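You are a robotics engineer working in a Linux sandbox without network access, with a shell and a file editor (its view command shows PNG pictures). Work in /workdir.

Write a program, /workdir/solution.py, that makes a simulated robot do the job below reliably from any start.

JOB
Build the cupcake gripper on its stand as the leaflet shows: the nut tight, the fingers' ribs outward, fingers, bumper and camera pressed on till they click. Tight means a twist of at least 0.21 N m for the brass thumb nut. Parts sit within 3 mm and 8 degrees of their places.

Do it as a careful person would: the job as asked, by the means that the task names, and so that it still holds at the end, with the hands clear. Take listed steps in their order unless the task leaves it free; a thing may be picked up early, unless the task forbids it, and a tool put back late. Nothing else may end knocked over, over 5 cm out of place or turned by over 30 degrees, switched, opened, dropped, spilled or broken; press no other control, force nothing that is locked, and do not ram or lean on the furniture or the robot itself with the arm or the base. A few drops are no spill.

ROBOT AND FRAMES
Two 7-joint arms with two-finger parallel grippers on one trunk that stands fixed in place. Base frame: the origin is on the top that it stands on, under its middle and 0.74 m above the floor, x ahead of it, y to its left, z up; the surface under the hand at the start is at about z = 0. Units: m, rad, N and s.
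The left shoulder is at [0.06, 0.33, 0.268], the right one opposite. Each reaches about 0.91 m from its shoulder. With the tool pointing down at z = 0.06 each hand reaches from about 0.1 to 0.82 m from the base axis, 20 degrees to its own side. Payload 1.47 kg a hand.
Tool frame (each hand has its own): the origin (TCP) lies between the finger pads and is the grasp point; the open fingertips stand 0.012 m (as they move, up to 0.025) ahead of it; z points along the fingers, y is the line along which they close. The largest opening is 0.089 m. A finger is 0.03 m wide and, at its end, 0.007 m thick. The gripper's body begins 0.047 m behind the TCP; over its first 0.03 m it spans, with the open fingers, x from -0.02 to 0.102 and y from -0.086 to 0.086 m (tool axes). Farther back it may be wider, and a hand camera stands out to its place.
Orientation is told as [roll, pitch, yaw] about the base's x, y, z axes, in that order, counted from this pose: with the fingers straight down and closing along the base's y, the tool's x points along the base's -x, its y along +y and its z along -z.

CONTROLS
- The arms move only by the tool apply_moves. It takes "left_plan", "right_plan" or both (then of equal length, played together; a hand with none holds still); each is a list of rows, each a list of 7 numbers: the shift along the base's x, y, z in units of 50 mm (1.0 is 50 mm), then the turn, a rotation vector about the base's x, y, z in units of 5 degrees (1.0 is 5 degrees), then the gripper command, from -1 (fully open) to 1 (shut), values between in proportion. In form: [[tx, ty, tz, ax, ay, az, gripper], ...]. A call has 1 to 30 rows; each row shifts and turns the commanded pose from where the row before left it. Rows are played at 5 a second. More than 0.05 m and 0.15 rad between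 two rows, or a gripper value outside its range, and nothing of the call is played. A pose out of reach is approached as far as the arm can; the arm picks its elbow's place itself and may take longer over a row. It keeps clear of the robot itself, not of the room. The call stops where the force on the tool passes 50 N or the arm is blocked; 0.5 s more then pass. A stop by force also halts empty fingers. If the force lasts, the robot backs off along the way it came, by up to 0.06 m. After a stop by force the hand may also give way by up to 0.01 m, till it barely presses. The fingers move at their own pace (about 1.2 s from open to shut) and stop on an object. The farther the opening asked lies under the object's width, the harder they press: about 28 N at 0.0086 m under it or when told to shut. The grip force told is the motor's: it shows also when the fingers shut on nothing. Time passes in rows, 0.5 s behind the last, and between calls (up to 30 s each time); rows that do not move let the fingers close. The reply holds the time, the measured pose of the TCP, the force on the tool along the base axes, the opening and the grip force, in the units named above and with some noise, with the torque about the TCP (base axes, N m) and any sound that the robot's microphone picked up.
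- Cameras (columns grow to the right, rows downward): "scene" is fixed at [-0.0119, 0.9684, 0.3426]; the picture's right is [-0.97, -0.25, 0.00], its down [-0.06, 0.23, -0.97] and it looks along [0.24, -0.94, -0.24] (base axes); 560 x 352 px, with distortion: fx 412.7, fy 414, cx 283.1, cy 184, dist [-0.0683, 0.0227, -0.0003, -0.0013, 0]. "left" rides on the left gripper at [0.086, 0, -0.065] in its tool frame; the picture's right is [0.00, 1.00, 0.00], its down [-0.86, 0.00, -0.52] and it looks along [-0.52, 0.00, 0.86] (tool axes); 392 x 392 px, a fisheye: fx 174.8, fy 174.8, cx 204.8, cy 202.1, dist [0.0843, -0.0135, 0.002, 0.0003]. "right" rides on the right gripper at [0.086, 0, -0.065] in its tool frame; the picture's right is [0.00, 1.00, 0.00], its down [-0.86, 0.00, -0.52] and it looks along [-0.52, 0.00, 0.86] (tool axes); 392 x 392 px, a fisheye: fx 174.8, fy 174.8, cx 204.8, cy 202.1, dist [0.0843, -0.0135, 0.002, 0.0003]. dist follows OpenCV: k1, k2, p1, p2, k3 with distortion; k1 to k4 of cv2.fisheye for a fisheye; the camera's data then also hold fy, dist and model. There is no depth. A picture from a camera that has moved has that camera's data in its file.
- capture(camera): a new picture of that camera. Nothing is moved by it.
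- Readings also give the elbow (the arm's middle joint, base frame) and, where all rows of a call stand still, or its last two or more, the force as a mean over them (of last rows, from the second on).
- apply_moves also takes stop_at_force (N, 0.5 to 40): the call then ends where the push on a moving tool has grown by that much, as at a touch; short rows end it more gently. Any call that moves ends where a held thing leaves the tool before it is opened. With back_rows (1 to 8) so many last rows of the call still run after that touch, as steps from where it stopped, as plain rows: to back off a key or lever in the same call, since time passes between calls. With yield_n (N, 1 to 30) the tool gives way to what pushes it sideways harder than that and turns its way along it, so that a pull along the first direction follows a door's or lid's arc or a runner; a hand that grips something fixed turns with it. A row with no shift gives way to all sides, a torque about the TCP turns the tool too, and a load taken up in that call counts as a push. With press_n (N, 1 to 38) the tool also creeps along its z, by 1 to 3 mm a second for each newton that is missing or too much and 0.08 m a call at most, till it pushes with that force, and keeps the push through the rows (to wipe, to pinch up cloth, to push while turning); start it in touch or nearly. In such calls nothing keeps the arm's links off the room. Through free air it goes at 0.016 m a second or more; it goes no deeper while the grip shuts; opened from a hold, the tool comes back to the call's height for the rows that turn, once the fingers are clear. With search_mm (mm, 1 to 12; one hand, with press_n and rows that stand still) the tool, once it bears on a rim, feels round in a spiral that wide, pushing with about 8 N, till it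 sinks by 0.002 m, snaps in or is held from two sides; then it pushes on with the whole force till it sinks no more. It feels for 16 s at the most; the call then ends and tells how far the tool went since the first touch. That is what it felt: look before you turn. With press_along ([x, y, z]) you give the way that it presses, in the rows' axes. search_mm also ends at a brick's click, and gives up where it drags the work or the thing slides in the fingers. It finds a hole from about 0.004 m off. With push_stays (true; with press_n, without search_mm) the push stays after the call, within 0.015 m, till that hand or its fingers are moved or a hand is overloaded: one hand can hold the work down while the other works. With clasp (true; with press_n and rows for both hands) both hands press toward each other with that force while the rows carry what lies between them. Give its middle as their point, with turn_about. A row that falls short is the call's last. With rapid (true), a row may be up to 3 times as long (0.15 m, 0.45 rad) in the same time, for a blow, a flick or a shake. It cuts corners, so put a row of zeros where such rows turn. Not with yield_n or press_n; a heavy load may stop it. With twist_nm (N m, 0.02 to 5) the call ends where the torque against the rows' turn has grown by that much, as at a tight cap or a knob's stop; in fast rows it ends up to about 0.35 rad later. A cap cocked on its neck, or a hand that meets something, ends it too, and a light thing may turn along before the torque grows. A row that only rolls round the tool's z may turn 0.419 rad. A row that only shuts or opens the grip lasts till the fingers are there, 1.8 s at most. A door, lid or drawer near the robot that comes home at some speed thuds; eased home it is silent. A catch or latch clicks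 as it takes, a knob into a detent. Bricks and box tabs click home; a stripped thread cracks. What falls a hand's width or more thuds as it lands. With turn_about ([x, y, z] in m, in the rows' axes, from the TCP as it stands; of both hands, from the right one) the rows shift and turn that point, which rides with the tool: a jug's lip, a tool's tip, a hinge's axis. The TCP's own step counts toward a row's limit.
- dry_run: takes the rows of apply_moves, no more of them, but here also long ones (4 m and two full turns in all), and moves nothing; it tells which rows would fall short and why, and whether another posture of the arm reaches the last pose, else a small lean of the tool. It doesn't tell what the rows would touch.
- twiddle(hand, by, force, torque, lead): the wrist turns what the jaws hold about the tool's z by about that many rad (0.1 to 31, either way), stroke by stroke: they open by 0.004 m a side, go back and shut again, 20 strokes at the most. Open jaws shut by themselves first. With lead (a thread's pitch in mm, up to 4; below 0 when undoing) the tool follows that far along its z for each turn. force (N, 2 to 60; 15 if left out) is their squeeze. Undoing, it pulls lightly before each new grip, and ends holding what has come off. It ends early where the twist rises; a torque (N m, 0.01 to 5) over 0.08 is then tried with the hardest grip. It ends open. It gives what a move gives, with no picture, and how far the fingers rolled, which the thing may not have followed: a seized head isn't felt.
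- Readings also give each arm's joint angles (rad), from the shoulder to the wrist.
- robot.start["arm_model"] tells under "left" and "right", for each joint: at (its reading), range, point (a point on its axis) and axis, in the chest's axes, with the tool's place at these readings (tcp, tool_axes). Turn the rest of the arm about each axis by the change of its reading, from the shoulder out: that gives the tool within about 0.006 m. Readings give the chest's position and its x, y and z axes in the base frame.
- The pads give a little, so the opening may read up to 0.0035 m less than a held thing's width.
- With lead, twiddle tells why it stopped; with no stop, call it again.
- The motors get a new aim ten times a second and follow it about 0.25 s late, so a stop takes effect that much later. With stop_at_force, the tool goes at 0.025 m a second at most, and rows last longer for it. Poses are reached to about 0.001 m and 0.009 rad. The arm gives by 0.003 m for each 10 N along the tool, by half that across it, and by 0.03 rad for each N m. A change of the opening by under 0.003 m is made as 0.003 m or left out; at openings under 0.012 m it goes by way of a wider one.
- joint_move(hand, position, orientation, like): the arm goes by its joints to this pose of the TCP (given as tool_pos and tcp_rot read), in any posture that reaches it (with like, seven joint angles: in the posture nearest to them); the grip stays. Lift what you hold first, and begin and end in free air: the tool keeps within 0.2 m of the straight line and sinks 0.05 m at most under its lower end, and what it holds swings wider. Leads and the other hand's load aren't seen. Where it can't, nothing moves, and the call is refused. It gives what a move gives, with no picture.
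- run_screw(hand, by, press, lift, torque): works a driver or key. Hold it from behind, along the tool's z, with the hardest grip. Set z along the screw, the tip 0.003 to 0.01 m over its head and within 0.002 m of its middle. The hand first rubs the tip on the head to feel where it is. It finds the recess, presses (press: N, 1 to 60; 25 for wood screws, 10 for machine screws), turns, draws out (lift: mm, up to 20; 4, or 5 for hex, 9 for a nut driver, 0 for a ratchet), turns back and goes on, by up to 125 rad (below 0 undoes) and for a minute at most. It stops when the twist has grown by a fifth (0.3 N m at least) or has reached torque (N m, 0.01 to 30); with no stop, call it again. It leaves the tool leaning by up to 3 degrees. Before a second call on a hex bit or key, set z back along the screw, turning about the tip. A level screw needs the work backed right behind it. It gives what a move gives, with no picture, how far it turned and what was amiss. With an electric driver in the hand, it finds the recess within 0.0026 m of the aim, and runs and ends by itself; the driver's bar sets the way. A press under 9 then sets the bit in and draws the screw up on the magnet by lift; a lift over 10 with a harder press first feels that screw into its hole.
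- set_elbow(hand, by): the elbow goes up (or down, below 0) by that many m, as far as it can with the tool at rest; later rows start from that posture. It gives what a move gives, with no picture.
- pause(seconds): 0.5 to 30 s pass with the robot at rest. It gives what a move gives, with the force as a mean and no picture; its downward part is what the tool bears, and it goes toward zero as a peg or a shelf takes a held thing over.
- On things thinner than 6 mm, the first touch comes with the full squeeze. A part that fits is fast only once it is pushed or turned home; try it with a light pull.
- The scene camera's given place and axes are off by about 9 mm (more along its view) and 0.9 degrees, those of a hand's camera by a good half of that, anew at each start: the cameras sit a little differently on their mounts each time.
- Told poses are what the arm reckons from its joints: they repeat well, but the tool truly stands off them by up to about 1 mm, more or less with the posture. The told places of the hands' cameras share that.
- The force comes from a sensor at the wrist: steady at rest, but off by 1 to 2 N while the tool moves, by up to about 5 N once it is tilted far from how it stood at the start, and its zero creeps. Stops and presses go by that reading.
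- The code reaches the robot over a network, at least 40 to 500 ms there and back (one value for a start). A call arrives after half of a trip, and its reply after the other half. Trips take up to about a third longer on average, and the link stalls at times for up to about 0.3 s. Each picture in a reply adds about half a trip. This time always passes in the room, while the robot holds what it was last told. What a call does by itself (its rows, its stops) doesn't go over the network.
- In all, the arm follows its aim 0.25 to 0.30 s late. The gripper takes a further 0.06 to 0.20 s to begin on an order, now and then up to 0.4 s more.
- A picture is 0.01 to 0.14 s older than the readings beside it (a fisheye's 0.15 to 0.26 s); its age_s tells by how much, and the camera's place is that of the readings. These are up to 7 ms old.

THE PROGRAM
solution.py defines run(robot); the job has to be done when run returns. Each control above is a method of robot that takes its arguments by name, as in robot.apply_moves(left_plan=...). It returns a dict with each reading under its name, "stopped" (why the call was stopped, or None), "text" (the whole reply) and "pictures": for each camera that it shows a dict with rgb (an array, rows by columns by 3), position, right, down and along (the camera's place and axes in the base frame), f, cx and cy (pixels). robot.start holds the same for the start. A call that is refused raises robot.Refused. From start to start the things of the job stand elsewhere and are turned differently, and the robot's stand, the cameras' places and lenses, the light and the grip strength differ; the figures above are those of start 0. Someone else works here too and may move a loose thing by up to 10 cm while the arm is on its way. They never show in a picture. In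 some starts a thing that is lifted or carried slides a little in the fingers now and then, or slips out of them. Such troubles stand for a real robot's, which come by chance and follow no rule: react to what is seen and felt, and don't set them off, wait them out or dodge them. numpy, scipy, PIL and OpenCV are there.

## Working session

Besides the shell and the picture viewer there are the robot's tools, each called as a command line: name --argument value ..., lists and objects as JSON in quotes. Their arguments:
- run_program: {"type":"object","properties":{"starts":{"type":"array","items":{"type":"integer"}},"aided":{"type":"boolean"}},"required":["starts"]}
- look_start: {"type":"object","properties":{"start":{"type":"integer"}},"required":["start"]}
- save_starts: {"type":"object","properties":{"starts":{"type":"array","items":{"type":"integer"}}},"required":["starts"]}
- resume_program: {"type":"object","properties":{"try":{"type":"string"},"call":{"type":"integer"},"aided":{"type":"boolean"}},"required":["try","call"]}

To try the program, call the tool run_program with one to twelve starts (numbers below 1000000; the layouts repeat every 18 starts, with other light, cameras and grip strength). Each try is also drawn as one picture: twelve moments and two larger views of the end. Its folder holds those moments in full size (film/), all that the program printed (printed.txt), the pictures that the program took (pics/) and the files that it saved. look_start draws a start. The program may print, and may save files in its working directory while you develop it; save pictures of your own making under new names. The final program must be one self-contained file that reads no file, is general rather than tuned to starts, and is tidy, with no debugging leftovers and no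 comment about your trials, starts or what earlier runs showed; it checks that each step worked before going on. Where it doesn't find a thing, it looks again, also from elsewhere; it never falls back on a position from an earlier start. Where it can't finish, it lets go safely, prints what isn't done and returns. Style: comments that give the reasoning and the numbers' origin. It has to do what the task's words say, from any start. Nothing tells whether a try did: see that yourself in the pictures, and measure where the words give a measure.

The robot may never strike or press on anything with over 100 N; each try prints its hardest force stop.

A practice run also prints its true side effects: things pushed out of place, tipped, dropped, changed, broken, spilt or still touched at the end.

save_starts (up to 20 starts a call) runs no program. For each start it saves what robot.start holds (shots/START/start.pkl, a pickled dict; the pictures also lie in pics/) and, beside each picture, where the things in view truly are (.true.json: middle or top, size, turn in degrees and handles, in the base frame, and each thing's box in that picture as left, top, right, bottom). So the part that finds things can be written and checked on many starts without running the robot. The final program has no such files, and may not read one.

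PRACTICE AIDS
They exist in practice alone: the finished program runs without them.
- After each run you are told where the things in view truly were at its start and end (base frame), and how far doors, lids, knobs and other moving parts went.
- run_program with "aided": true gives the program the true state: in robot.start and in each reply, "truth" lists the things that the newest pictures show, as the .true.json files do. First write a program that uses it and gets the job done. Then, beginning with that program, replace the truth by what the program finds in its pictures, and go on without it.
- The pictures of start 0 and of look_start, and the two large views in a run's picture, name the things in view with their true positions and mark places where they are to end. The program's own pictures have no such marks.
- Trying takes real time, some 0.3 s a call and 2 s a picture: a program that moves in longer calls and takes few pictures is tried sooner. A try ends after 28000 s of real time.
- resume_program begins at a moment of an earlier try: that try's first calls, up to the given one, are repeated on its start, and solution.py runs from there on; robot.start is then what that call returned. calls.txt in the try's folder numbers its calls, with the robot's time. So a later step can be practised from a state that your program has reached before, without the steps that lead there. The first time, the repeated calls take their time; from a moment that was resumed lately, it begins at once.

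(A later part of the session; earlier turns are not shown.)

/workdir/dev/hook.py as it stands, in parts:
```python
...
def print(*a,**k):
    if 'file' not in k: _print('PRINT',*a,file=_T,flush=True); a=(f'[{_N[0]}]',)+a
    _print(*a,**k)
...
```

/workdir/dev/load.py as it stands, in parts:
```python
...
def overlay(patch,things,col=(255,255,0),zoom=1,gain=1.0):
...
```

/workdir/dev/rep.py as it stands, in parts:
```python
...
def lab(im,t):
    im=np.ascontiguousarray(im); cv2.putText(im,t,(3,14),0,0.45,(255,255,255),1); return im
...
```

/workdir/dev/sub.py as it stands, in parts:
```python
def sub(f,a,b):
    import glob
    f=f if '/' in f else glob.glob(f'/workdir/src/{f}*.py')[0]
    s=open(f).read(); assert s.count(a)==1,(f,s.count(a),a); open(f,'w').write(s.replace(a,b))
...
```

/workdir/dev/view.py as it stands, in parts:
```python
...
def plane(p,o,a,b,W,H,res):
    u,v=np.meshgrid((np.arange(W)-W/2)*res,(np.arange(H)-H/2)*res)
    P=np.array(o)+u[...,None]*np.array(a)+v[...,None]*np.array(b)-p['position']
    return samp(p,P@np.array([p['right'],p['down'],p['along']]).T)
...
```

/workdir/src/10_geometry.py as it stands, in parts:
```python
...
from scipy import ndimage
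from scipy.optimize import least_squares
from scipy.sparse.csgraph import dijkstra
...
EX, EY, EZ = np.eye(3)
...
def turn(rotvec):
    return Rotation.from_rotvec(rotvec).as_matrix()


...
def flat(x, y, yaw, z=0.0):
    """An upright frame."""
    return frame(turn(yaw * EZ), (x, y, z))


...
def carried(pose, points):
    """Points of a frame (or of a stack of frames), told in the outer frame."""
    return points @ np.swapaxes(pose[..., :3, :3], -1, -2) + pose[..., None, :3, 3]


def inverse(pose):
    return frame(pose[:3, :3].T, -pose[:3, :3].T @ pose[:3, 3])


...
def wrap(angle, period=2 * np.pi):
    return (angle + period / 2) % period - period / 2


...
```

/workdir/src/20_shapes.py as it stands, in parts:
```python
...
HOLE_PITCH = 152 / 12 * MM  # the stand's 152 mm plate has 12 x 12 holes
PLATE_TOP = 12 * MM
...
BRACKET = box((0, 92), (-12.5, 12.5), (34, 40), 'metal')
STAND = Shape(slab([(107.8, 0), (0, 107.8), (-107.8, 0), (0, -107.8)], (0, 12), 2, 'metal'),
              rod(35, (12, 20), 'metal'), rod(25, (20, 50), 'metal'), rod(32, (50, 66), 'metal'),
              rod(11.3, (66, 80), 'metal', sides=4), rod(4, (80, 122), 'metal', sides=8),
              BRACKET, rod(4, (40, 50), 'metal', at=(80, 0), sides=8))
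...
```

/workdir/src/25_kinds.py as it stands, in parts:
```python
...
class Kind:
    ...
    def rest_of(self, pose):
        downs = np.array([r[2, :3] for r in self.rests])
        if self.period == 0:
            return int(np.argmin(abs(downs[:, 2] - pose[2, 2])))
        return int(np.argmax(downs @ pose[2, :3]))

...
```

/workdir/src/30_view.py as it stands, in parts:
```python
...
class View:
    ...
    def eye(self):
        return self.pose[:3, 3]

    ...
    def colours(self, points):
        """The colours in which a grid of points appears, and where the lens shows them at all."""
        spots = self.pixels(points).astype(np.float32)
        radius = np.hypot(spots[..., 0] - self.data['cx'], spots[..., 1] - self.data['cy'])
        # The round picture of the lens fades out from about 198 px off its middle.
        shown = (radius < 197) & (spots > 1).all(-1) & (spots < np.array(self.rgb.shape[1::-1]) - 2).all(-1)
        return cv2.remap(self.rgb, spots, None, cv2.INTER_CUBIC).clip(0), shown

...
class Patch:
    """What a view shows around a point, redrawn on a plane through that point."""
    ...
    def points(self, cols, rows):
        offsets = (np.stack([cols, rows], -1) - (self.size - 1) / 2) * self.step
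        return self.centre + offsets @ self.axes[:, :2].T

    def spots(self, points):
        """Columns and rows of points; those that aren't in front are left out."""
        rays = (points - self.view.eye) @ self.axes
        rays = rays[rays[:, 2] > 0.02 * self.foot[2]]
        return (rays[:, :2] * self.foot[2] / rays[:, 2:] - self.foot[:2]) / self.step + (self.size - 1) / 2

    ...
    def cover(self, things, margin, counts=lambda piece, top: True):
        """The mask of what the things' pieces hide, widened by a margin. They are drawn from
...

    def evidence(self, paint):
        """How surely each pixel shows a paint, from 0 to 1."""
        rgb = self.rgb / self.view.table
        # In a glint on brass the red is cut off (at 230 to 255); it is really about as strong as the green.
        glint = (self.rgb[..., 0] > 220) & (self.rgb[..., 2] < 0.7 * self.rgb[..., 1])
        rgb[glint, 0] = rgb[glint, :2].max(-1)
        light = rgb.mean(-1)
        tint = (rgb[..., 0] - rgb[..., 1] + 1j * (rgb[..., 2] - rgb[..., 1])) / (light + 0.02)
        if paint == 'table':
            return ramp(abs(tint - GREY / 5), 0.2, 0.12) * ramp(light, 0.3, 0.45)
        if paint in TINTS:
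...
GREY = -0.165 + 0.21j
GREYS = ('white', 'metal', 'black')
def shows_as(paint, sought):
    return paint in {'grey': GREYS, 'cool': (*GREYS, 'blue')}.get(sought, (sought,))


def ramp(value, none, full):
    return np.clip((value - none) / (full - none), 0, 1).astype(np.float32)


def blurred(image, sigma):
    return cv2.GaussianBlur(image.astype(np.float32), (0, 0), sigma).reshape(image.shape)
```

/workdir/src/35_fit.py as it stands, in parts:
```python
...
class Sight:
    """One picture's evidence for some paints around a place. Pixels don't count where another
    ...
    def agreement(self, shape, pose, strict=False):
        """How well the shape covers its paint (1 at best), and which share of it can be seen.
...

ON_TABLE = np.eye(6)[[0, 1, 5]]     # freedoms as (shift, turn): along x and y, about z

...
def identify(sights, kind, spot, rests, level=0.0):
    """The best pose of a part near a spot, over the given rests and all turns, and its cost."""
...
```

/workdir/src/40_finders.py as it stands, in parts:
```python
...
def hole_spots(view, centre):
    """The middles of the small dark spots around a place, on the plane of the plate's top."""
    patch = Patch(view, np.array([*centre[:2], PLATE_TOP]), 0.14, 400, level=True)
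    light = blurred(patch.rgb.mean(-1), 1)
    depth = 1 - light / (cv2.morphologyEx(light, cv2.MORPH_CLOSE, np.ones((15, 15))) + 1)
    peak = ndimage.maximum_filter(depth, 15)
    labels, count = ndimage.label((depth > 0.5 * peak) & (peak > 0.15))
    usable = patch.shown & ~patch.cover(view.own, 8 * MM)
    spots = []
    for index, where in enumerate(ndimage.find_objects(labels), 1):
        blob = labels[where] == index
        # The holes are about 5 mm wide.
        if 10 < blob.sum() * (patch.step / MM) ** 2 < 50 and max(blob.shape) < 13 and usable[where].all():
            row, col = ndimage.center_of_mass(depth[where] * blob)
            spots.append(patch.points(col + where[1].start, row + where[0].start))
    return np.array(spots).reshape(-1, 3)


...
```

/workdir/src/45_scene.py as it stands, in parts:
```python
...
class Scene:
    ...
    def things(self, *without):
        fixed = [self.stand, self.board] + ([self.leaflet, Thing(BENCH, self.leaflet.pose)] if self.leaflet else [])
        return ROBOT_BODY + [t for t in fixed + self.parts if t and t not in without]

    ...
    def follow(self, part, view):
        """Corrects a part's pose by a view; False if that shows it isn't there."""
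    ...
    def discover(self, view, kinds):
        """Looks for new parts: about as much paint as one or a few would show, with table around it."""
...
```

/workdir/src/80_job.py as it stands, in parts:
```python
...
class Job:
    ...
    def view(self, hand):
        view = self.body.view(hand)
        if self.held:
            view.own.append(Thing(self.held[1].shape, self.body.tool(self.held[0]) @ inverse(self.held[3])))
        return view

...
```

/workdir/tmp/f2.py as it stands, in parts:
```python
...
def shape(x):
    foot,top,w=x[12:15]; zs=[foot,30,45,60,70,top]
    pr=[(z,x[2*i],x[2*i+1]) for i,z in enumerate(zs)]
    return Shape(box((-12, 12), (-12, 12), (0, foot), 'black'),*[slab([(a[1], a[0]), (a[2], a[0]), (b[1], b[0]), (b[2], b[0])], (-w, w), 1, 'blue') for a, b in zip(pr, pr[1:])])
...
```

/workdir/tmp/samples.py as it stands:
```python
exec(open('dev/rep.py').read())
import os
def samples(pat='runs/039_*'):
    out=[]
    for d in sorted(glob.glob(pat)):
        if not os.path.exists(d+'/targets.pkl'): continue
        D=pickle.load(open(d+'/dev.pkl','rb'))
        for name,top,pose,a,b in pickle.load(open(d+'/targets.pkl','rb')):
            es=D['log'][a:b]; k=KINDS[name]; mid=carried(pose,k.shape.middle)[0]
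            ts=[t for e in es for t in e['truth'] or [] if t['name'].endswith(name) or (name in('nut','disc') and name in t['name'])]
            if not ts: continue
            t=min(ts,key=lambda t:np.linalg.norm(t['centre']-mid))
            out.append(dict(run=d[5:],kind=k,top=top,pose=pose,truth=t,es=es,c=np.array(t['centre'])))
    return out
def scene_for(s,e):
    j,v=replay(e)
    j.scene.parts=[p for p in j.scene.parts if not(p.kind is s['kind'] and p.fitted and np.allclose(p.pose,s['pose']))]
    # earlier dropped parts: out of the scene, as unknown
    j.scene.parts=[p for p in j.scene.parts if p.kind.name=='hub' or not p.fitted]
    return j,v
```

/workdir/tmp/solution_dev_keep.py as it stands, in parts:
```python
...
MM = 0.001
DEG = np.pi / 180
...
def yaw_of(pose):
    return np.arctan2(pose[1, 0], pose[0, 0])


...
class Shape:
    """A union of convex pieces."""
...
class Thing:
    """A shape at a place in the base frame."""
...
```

View /workdir/tmp/sheet.png

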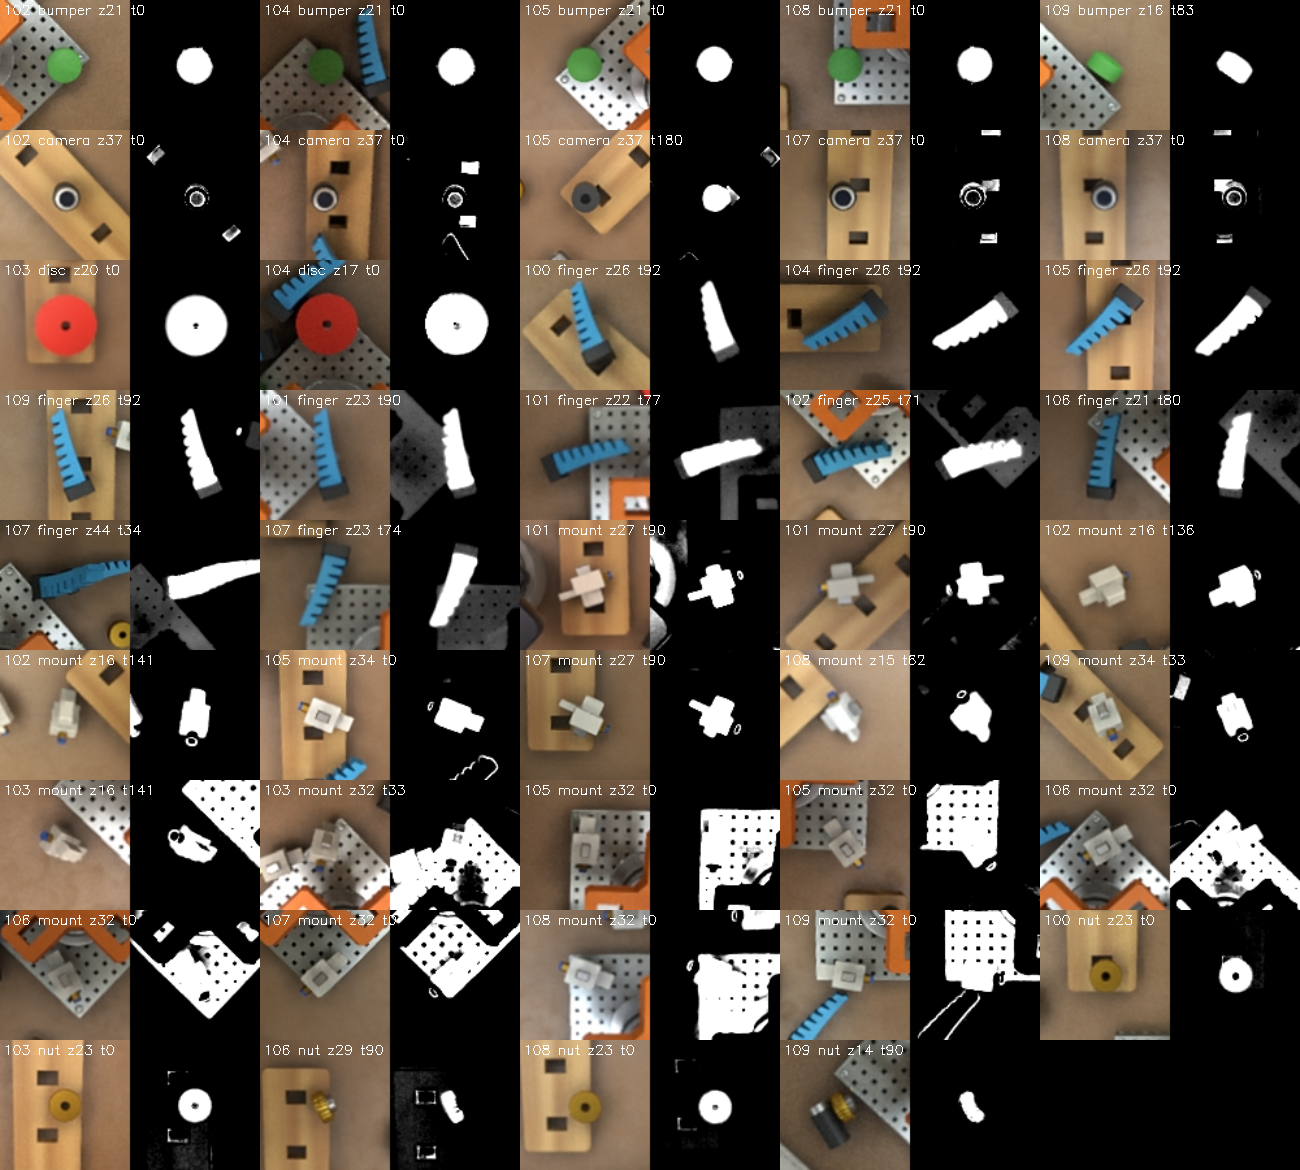

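```bash
cd /workdir; cat > tmp/s2.py <<'E'
exec(open('tmp/samples.py').read())
S=samples(); S.sort(key=lambda s:(s['kind'].name,s['top'])); ims=[]; half=int(sys.argv[1]); res={}
for i,s in enumerate(S):
    if i%2!=half: continue
    k=s['kind']; parts=None; t0=time.time(); hist=''
    for e in s['es']:
        j,v=scene_for(s,e); sc=j.scene
        keep=[p for p in sc.parts if p.fitted or np.linalg.norm(p.middle-s['c'])>0.02]
        sc.parts=keep+(parts or [])
        for p in parts or []:
            if not sc.follow(p,v): sc.parts.remove(p)
        sc.discover(v,[k])
        if hasattr(sc,'discover_raised') and not [p for p in sc.parts if p not in keep and np.linalg.norm(p.middle-s['c'])<0.03]: sc.discover_raised(v,[k])
        parts=[p for p in sc.parts if p not in keep and np.linalg.norm(p.middle-s['c'])<0.15]; hist+=str(len(parts))
    p=min(parts,key=lambda p:np.linalg.norm(p.middle-s['c'])) if parts else None
    res[i]=p and (p.pose,p.seen_from)
    print(i,s['run'][-3:],k.name,s['top'],'z%.0f t%d y%d'%(s['c'][2]*1000,s['truth']['tilt'],s['truth']['yaw']),hist,p and ((p.middle-s['c'])*1000).round().tolist(),p and 'r%d y%.0f d%.2f'%(k.rest_of(p.pose),yaw_of(p.pose)/DEG,p.seen_from),'%.0fs'%(time.time()-t0),flush=True)
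pickle.dump(res,open(f'tmp/s2_{half}.pkl','wb'))
E
export OMP_NUM_THREADS=1; (python3 tmp/s2.py 0 > tmp/o0 2>&1 & python3 tmp/s2.py 1 > tmp/o1 2>&1; wait); sort -n tmp/o0 tmp/o1
```

```text
0 102 bumper plate z21 t0 y21 0000 None None 0s
1 104 bumper plate z21 t0 y-47 0000 None None 1s
2 105 bumper plate z21 t0 y-103 0000 None None 0s
3 108 bumper plate z21 t0 y153 0000 None None 1s
4 109 bumper plate z16 t83 y-172 1111 [1.0, -2.0, 0.0] r1 y11 d0.21 1s
5 102 camera board z37 t0 y-55 0000 None None 1s
6 104 camera board z37 t0 y-82 0000 None None 1s
7 105 camera board z37 t180 y42 0000 None None 0s
8 107 camera board z37 t0 y-55 0000 None None 0s
9 108 camera board z37 t0 y2 0000 None None 0s
10 100 camera plate z12 t90 y-179 1111 [-0.0, -1.0, 0.0] r1 y90 d0.24 1s
11 101 camera plate z12 t90 y-168 1111 [0.0, -1.0, 0.0] r1 y-81 d0.22 1s
12 103 disc board z20 t0 y71 0000 None None 0s
13 104 disc plate z17 t0 y136 0000 None None 0s
14 100 finger board z26 t92 y71 0000 None None 0s
15 104 finger board z26 t92 y-141 0000 None None 0s
16 105 finger board z26 t92 y-173 0000 None None 0s
17 106 finger board z13 t88 y7 1111 [0.0, 1.0, -1.0] r1 y7 d0.26 1s
18 109 finger board z26 t92 y-156 0000 None None 0s
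19 101 finger plate z23 t90 y-72 1111 [2.0, 1.0, -12.0] r2 y-72 d0.23 1s
20 101 finger plate z22 t77 y-21 2222 [1.0, 2.0, -11.0] r3 y151 d0.24 4s
21 102 finger plate z25 t71 y-61 1111 [-1.0, 4.0, -14.0] r2 y-68 d0.28 1s
22 106 finger plate z21 t80 y41 1111 [-2.0, 3.0, -10.0] r3 y-147 d0.23 1s
23 107 finger plate z44 t34 y143 0001 [10.0, 16.0, -5.0] r0 y83 d0.27 2s
24 107 finger plate z23 t74 y-13 1111 [-0.0, 1.0, -12.0] r2 y-18 d0.27 2s
25 108 finger plate z11 t92 y164 1111 [0.0, 0.0, 0.0] r3 y165 d0.27 1s
26 101 mount board z27 t90 y62 0000 None None 2s
27 101 mount board z27 t90 y97 111 [5.0, 4.0, -8.0] r0 y5 d0.28 1s
28 102 mount board z16 t136 y-58 1111 [-1.0, 0.0, 3.0] r0 y-48 d0.23 2s
29 102 mount board z16 t141 y171 1111 [-1.0, 0.0, 3.0] r0 y174 d0.22 1s
30 105 mount board z34 t0 y-157 0000 None None 0s
31 107 mount board z27 t90 y-24 0000 None None 1s
32 108 mount board z15 t62 y173 1111 [-0.0, -2.0, 4.0] r0 y166 d0.23 2s
33 109 mount board z34 t33 y-113 0000 None None 0s
34 109 mount board z12 t90 y138 1111 [-1.0, -0.0, -0.0] r1 y137 d0.23 1s
35 100 mount plate z19 t0 y65 2222 [-0.0, 0.0, -0.0] r0 y66 d0.23 1s
36 100 mount plate z12 t90 y-97 1111 [-1.0, -0.0, -0.0] r1 y-98 d0.22 1s
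37 102 mount plate z13 t90 y143 1111 [0.0, -0.0, -1.0] r1 y143 d0.21 1s
38 103 mount plate z16 t141 y10 1111 [1.0, 1.0, 1.0] r4 y9 d0.23 1s
39 103 mount plate z32 t33 y122 0000 None None 1s
40 105 mount plate z32 t0 y130 0000 None None 1s
41 105 mount plate z32 t0 y173 0000 None None 2s
42 106 mount plate z32 t0 y75 0000 None None 0s
43 106 mount plate z32 t0 y163 0000 None None 1s
44 107 mount plate z32 t0 y-3 0000 None None 1s
45 108 mount plate z32 t0 y70 0000 None None 1s
46 109 mount plate z32 t0 y-99 0000 None None 2s
47 100 nut board z23 t0 y-27 0000 None None 0s
48 103 nut board z23 t0 y94 0000 None None 0s
49 106 nut board z29 t90 y-64 0000 None None 0s
50 108 nut board z23 t0 y-144 0000 None None 1s
51 109 nut plate z14 t90 y72 0111 [7.0, -2.0, 1.0] r1 y161 d0.23 0s
```

```bash
cd /workdir; cp -r src bak/src_037; cat src/00_head.py; sed -n 78,152p src/10_geometry.py; cat dev/sub.py
```

```text
"""Builds the cupcake gripper on its stand, in the leaflet's order: hub, four finger mounts,
clamp disc, thumb nut (tightened), palm bumper, four fingers (ribs outward), camera.

Seeing      Only the hands' cameras are used. They are calibrated on the holes of the stand's
            plate. A part is found by its paint, and its pose by drawing its shape into the picture.
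Planning    Each move of a part is planned anew against models of the arms and of all that stands
            on the table. A part that lies on its side or out of a hand's way is first stood up
            or set down in the open. One arm works at a time, the other waits aside.
Fitting     Parts are lowered till they bear and pushed home by feel: depth, clicks and the nut's
            twist tell whether they are in, and a look whether they stayed.
Mishaps     A part is looked at again just before each grip. One that has slid in the jaws is set
            down and taken anew; one that has slipped out is searched for.
"""
        return np.eye(3) if down[2] < 0 else turn(np.pi * EY)
    return turn(unit(axis) * np.arccos(np.clip(-down[2], -1, 1)))


class Piece:
    """A convex solid of one paint, from its corners in mm."""

    def __init__(self, corners, paint):
        self.corners, self.paint = np.asarray(corners, float) * MM, paint
        self.hull = ConvexHull(self.corners)
        self.planes = np.unique(self.hull.equations.round(6), axis=0)
        self.middle = self.corners.mean(0)
        # An outline that is dense enough to be cut off where it passes behind a lens.
        self.dots = self.skin(max(0.015, np.ptp(self.corners, axis=0).max() / 12))

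    def skin(self, spacing):
        """The corners, and points on the faces about that far apart."""
        points = [self.corners]
        for a, b, c in self.corners[self.hull.simplices]:
            n = int(max(np.linalg.norm([a - b, b - c, c - a], axis=1)) / spacing * 2) + 1
            i, j = np.triu_indices(n + 1)
            points.append(a + np.outer(i, b - a) / n + np.outer(j - i, c - a) / n)
        points = np.vstack(points)
        first = np.unique(np.round(points / spacing), axis=0, return_index=True)[1]
        return points[np.union1d(first, np.arange(len(self.corners)))]


def box(x, y, z, paint):
    return Piece(list(itertools.product(x, y, z)), paint)


def rod(radius, z, paint, at=(0, 0), sides=20):
    angles = np.arange(sides) * 2 * np.pi / sides
    return Piece([(at[0] + radius * np.cos(a), at[1] + radius * np.sin(a), h)
                  for a in angles for h in z], paint)


def slab(outline, span, across, paint):
    """A plane outline drawn out over a span of the axis with that number."""
    return Piece([np.insert(np.array(p, float), across, s) for p in outline for s in span], paint)


class Shape:
    """A union of convex pieces."""

    def __init__(self, *pieces):
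        self.pieces = pieces
        self.corners = np.vstack([p.corners for p in pieces])
        self.middle = (self.corners.min(0) + self.corners.max(0)) / 2
        self.radius = np.linalg.norm(self.corners - self.middle, axis=1).max()
        self.planes = np.vstack([p.planes for p in pieces])
        self.firsts = np.cumsum([0] + [len(p.planes) for p in pieces[:-1]])

    def distance(self, points):
        """Distance of points from the surface: negative inside, too small off an edge."""
        heights = points @ self.planes[:, :3].T + self.planes[:, 3]
        return np.maximum.reduceat(heights, self.firsts, axis=-1).min(-1)

    def skin(self, spacing):
        points = np.vstack([p.skin(spacing) for p in self.pieces])
        return points[self.distance(points) > -0.1 * MM]


class Thing:
    """A shape at a place in the base frame."""

    def __init__(self, shape, pose):
        self.shape, self.pose = shape, pose

    @property
    def middle(self):
        return carried(self.pose, self.shape.middle)[0]

    def distance(self, points):
        return self.shape.distance((points - self.pose[:3, 3]) @ self.pose[:3, :3])
def sub(f,a,b):
    import glob
    f=f if '/' in f else glob.glob(f'/workdir/src/{f}*.py')[0]
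    s=open(f).read(); assert s.count(a)==1,(f,s.count(a),a); open(f,'w').write(s.replace(a,b))
def between(f,a,b,new):
    import glob
    f=f if '/' in f else glob.glob(f'/workdir/src/{f}*.py')[0]
    s=open(f).read(); i=s.index(a); j=s.index(b,i) if b else len(s); open(f,'w').write(s[:i]+new+s[j:])
```

```bash
cd /workdir; cat > tmp/e1.py <<'E'
exec(open('dev/sub.py').read())
sub('20',"(0, 12), 2, 'metal'),","(0, 12), 2, 'holed'),")
sub('30','''    def evidence(self, paint):
        """How surely each pixel shows a paint, from 0 to 1."""
''','''    def pits(self):
        """By which share each pixel is darker than its surroundings, in spots under 10 mm wide."""
        light, width = blurred(self.rgb.mean(-1), 0.7 * MM / self.step), 2 * round(5 * MM / self.step) + 1
        return 1 - light / (cv2.morphologyEx(light, cv2.MORPH_CLOSE, np.ones((width, width))) + 1)

    def away_from(self, mask):
        """Each pixel's distance from a mask, in m."""
        return cv2.distanceTransform((~mask).astype(np.uint8), cv2.DIST_L2, 5) * self.step

    def evidence(self, paint):
        """How surely each pixel shows a paint, from 0 to 1."""
        if paint == 'smooth':
            # On the grey plate a white part shows only by the holes that it hides. No point of
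            # the bare plate is farther than 7 mm from a hole.
            core = self.away_from(self.pits() > 0.35) > 8.5 * MM
            return self.evidence('grey') * (self.away_from(core) < 6 * MM)
''')
sub('30','''    return paint in {'grey': GREYS, 'cool': (*GREYS, 'blue')}.get(sought, (sought,))''',
'''    return paint in {'smooth': GREYS, 'grey': (*GREYS, 'holed'), 'cool': (*GREYS, 'holed', 'blue')}.get(sought, (sought,))''')
sub('40','''    light = blurred(patch.rgb.mean(-1), 1)
    depth = 1 - light / (cv2.morphologyEx(light, cv2.MORPH_CLOSE, np.ones((15, 15))) + 1)
''','''    depth = patch.pits()
''')
E
python3 tmp/e1.py; cat > tmp/s3.py <<'E'
exec(open('tmp/samples.py').read())
S=samples(); ims=[]
for s in S:
  if s['kind'].name=='mount' and s['c'][2]>0.03 and s['top']=='plate':
    for e in s['es'][1:3]:
        j,v=scene_for(s,e)
        g=Sight(v,s['c'],0.06,['smooth','brass'],j.scene.things(),0.012); p=g.patch
        ev=np.dstack([0.5*(1-g.free[...,0]),g.evidence[...,0]*0.7+0.3*g.evidence[...,1],g.evidence[...,1]])*255
        im=np.hstack([cv2.resize(x.astype('u1'),(144,144)) for x in(p.rgb.clip(0,255),np.dstack([p.pits().clip(0,1)*255]*3),ev)])
        ims.append(lab(im,f"{s['run'][-3:]} z{s['c'][2]*1000:.0f} t{s['truth']['tilt']}"))
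print(len(ims)); ims+=[ims[0]*0]*(-len(ims)%3)
cv2.imwrite('tmp/sheet.png',np.vstack([np.hstack(ims[i:i+3]) for i in range(0,len(ims),3)])[...,::-1])
E
export OMP_NUM_THREADS=1; python3 tmp/s3.py
```

```text
16
```

View /workdir/tmp/sheet.png

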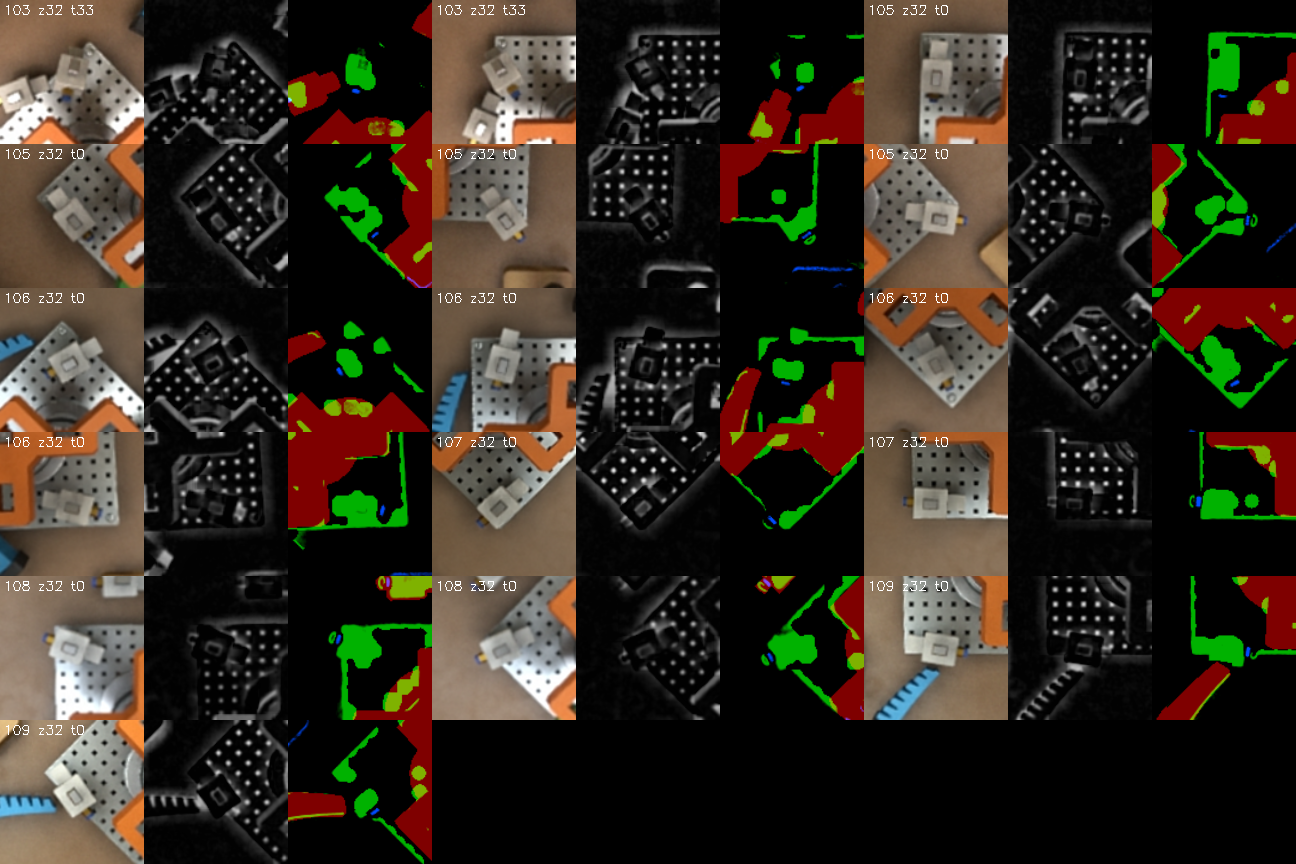

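```bash
cd /workdir; cat > tmp/s3.py <<'E'
exec(open('tmp/samples.py').read())
S=samples(); ims=[]
for s in S:
  if s['kind'].name=='mount' and s['c'][2]>0.03 and s['top']=='plate':
    for e in s['es'][0:3]:
        j,v=scene_for(s,e)
        p=Patch(v,s['c'],0.06,110); rgb=p.rgb/v.table; light=rgb.mean(-1)
        tint=(rgb[...,0]-rgb[...,1]+1j*(rgb[...,2]-rgb[...,1]))/(light+0.02); sh=(tint/GREY).real
        on=p.cover([Thing(Shape(STAND.pieces[0]),j.scene.stand.pose)],0)&~p.cover(j.scene.things(),0.002,lambda q,top:top>0.015)&p.shown
        med=np.median(sh[on]); r=sh/med
        c=cv2.applyColorMap((np.clip((r-0.4)/0.8,0,1)*255).astype('u1'),cv2.COLORMAP_JET)[...,::-1]
        im=np.hstack([cv2.resize(np.ascontiguousarray(x).astype('u1'),(160,160)) for x in(p.rgb.clip(0,255),c)])
        ims.append(lab(im,f"{s['run'][-3:]} plate {med:.2f} mount {np.median(sh[50:60,50:60]):.2f}"))
print(len(ims)); ims+=[ims[0]*0]*(-len(ims)%4)
cv2.imwrite('tmp/sheet.png',np.vstack([np.hstack(ims[i:i+4]) for i in range(0,len(ims),4)])[...,::-1])
E
export OMP_NUM_THREADS=1; python3 tmp/s3.py
```

```text
24
```

View /workdir/tmp/sheet.png

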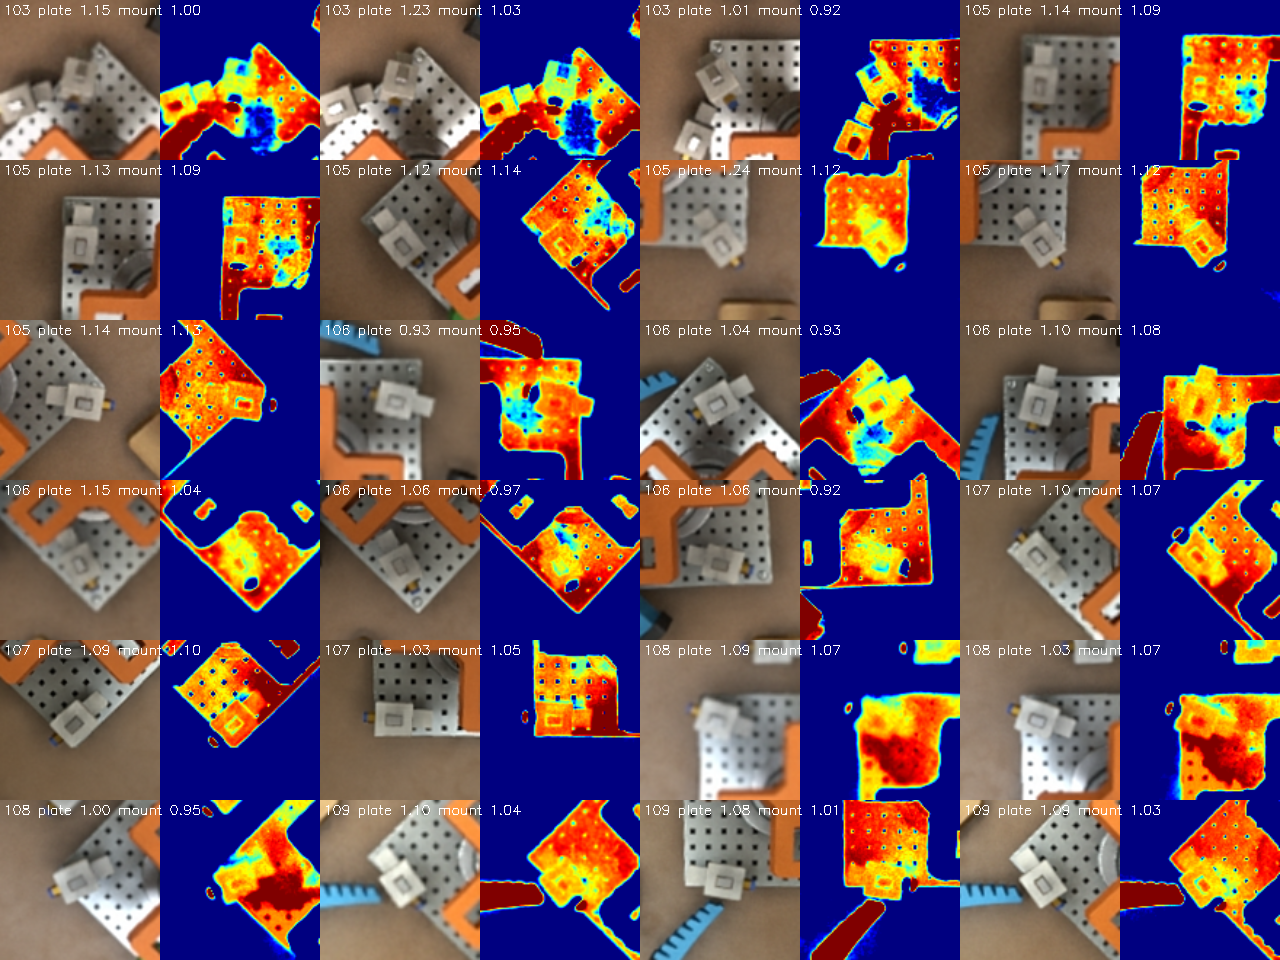

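```bash
cd /workdir; cp bak/src_037/*.py src/; cat > tmp/e2.py <<'E'
exec(open('dev/sub.py').read())
sub('00',"from scipy.optimize import least_squares","from scipy.optimize import least_squares, linprog") if 'least_squares' in open('src/00_head.py').read() else sub('10',"from scipy.optimize import least_squares","from scipy.optimize import least_squares, linprog")
sub('35','''ON_TABLE = np.eye(6)''','''class PlateSight(Sight):
    """On the grey plate a white or black part shows only by the holes that it hides, and by its
    brass. So each square of the grid counts as covered unless its hole is darker than all around it."""

    def __init__(self, view, centre, half, others, plate):
        super().__init__(view, centre, half, ['grey', 'brass'], others, PLATE_TOP)
        seen = carried(inverse(plate), self.patch.on_level(PLATE_TOP).reshape(-1, 3)).reshape(*self.patch.shown.shape, 3)
        cells = np.floor(seen[..., :2] / HOLE_PITCH) + 0.5
        holes = plate[:3, 3] + PLATE_TOP * EZ + HOLE_PITCH * cells @ plate[:3, :2].T
        ring = [view.colours(holes + 5 * MM * turn(a * EZ) @ EX)[0].mean(-1) for a in np.arange(0, 360, 60) * DEG]
        hidden = ramp(view.colours(holes)[0].mean(-1) / (np.min(ring, axis=0) + 1), 0.7, 0.9)
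        holed = (abs(cells).max(-1) < 6) & (abs(cells).min(-1) < 5)     # the corners have screws
        self.evidence[holed, 0], self.free[holed, 0] = hidden[holed], self.free[holed, 1]


ON_TABLE = np.eye(6)''')
sub('30','''    def spots(self, points):
''','''    def on_level(self, height):
        """Where each pixel's line of sight meets a level plane."""
        rays = self.points(*np.indices(self.shown.shape)[::-1]) - self.view.eye
        return self.view.eye + rays * (height - self.view.eye[2]) / np.minimum(rays[..., 2:], -MM)

    def spots(self, points):
''')
E
python3 tmp/e2.py; sed -n 1,16p src/10_geometry.py; sed -n 50,57p src/10_geometry.py; cat > tmp/s3.py <<'E'
exec(open('tmp/samples.py').read())
S=samples(); ims=[]
for s in S:
  if s['kind'].name=='mount' and s['c'][2]>0.03 and s['top']=='plate':
    for e in s['es'][0:4]:
        j,v=scene_for(s,e); k=s['kind']
        g=PlateSight(v,s['c']+[0.004,-0.003,0],k.shape.radius+0.03,j.scene.things(),j.scene.stand.pose@flat(0,0,45*DEG)); p=g.patch
        pose,cost=identify([g],k,s['c']+[0.004,-0.003,0],range(len(k.rests)),PLATE_TOP); m,vis=g.agreement(k.shape,pose)
        ev=np.dstack([0.5*(1-g.free[...,0]),g.evidence[...,0]*0.7+0.3*g.evidence[...,1],g.evidence[...,1]])*255
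        im=np.hstack([cv2.resize(x.astype('u1'),(160,160)) for x in(overlay(p,[Thing(k.shape,pose)],zoom=2),ev)])
        err=((Thing(k.shape,pose).middle-s['c'])*1000).round().astype(int).tolist()
        ims.append(lab(im,f"r{k.rest_of(pose)} dy{wrap(yaw_of(pose)-s['truth']['yaw']*DEG)/DEG:.0f} {err} m{m:.2f} v{vis:.2f}"))
print(len(ims)); ims+=[ims[0]*0]*(-len(ims)%4)
cv2.imwrite('tmp/sheet.png',np.vstack([np.hstack(ims[i:i+4]) for i in range(0,len(ims),4)])[...,::-1])
E
export OMP_NUM_THREADS=1; python3 tmp/s3.py
```

```text
import itertools

import cv2
import numpy as np
from scipy import ndimage
from scipy.optimize import least_squares, linprog
from scipy.sparse.csgraph import dijkstra
from scipy.spatial import ConvexHull
from scipy.spatial.transform import Rotation

MM = 0.001
DEG = np.pi / 180
EX, EY, EZ = np.eye(3)
HANDS = ('left', 'right')




def carried(pose, points):
    """Points of a frame (or of a stack of frames), told in the outer frame."""
    return points @ np.swapaxes(pose[..., :3, :3], -1, -2) + pose[..., None, :3, 3]


def inverse(pose):
32
```

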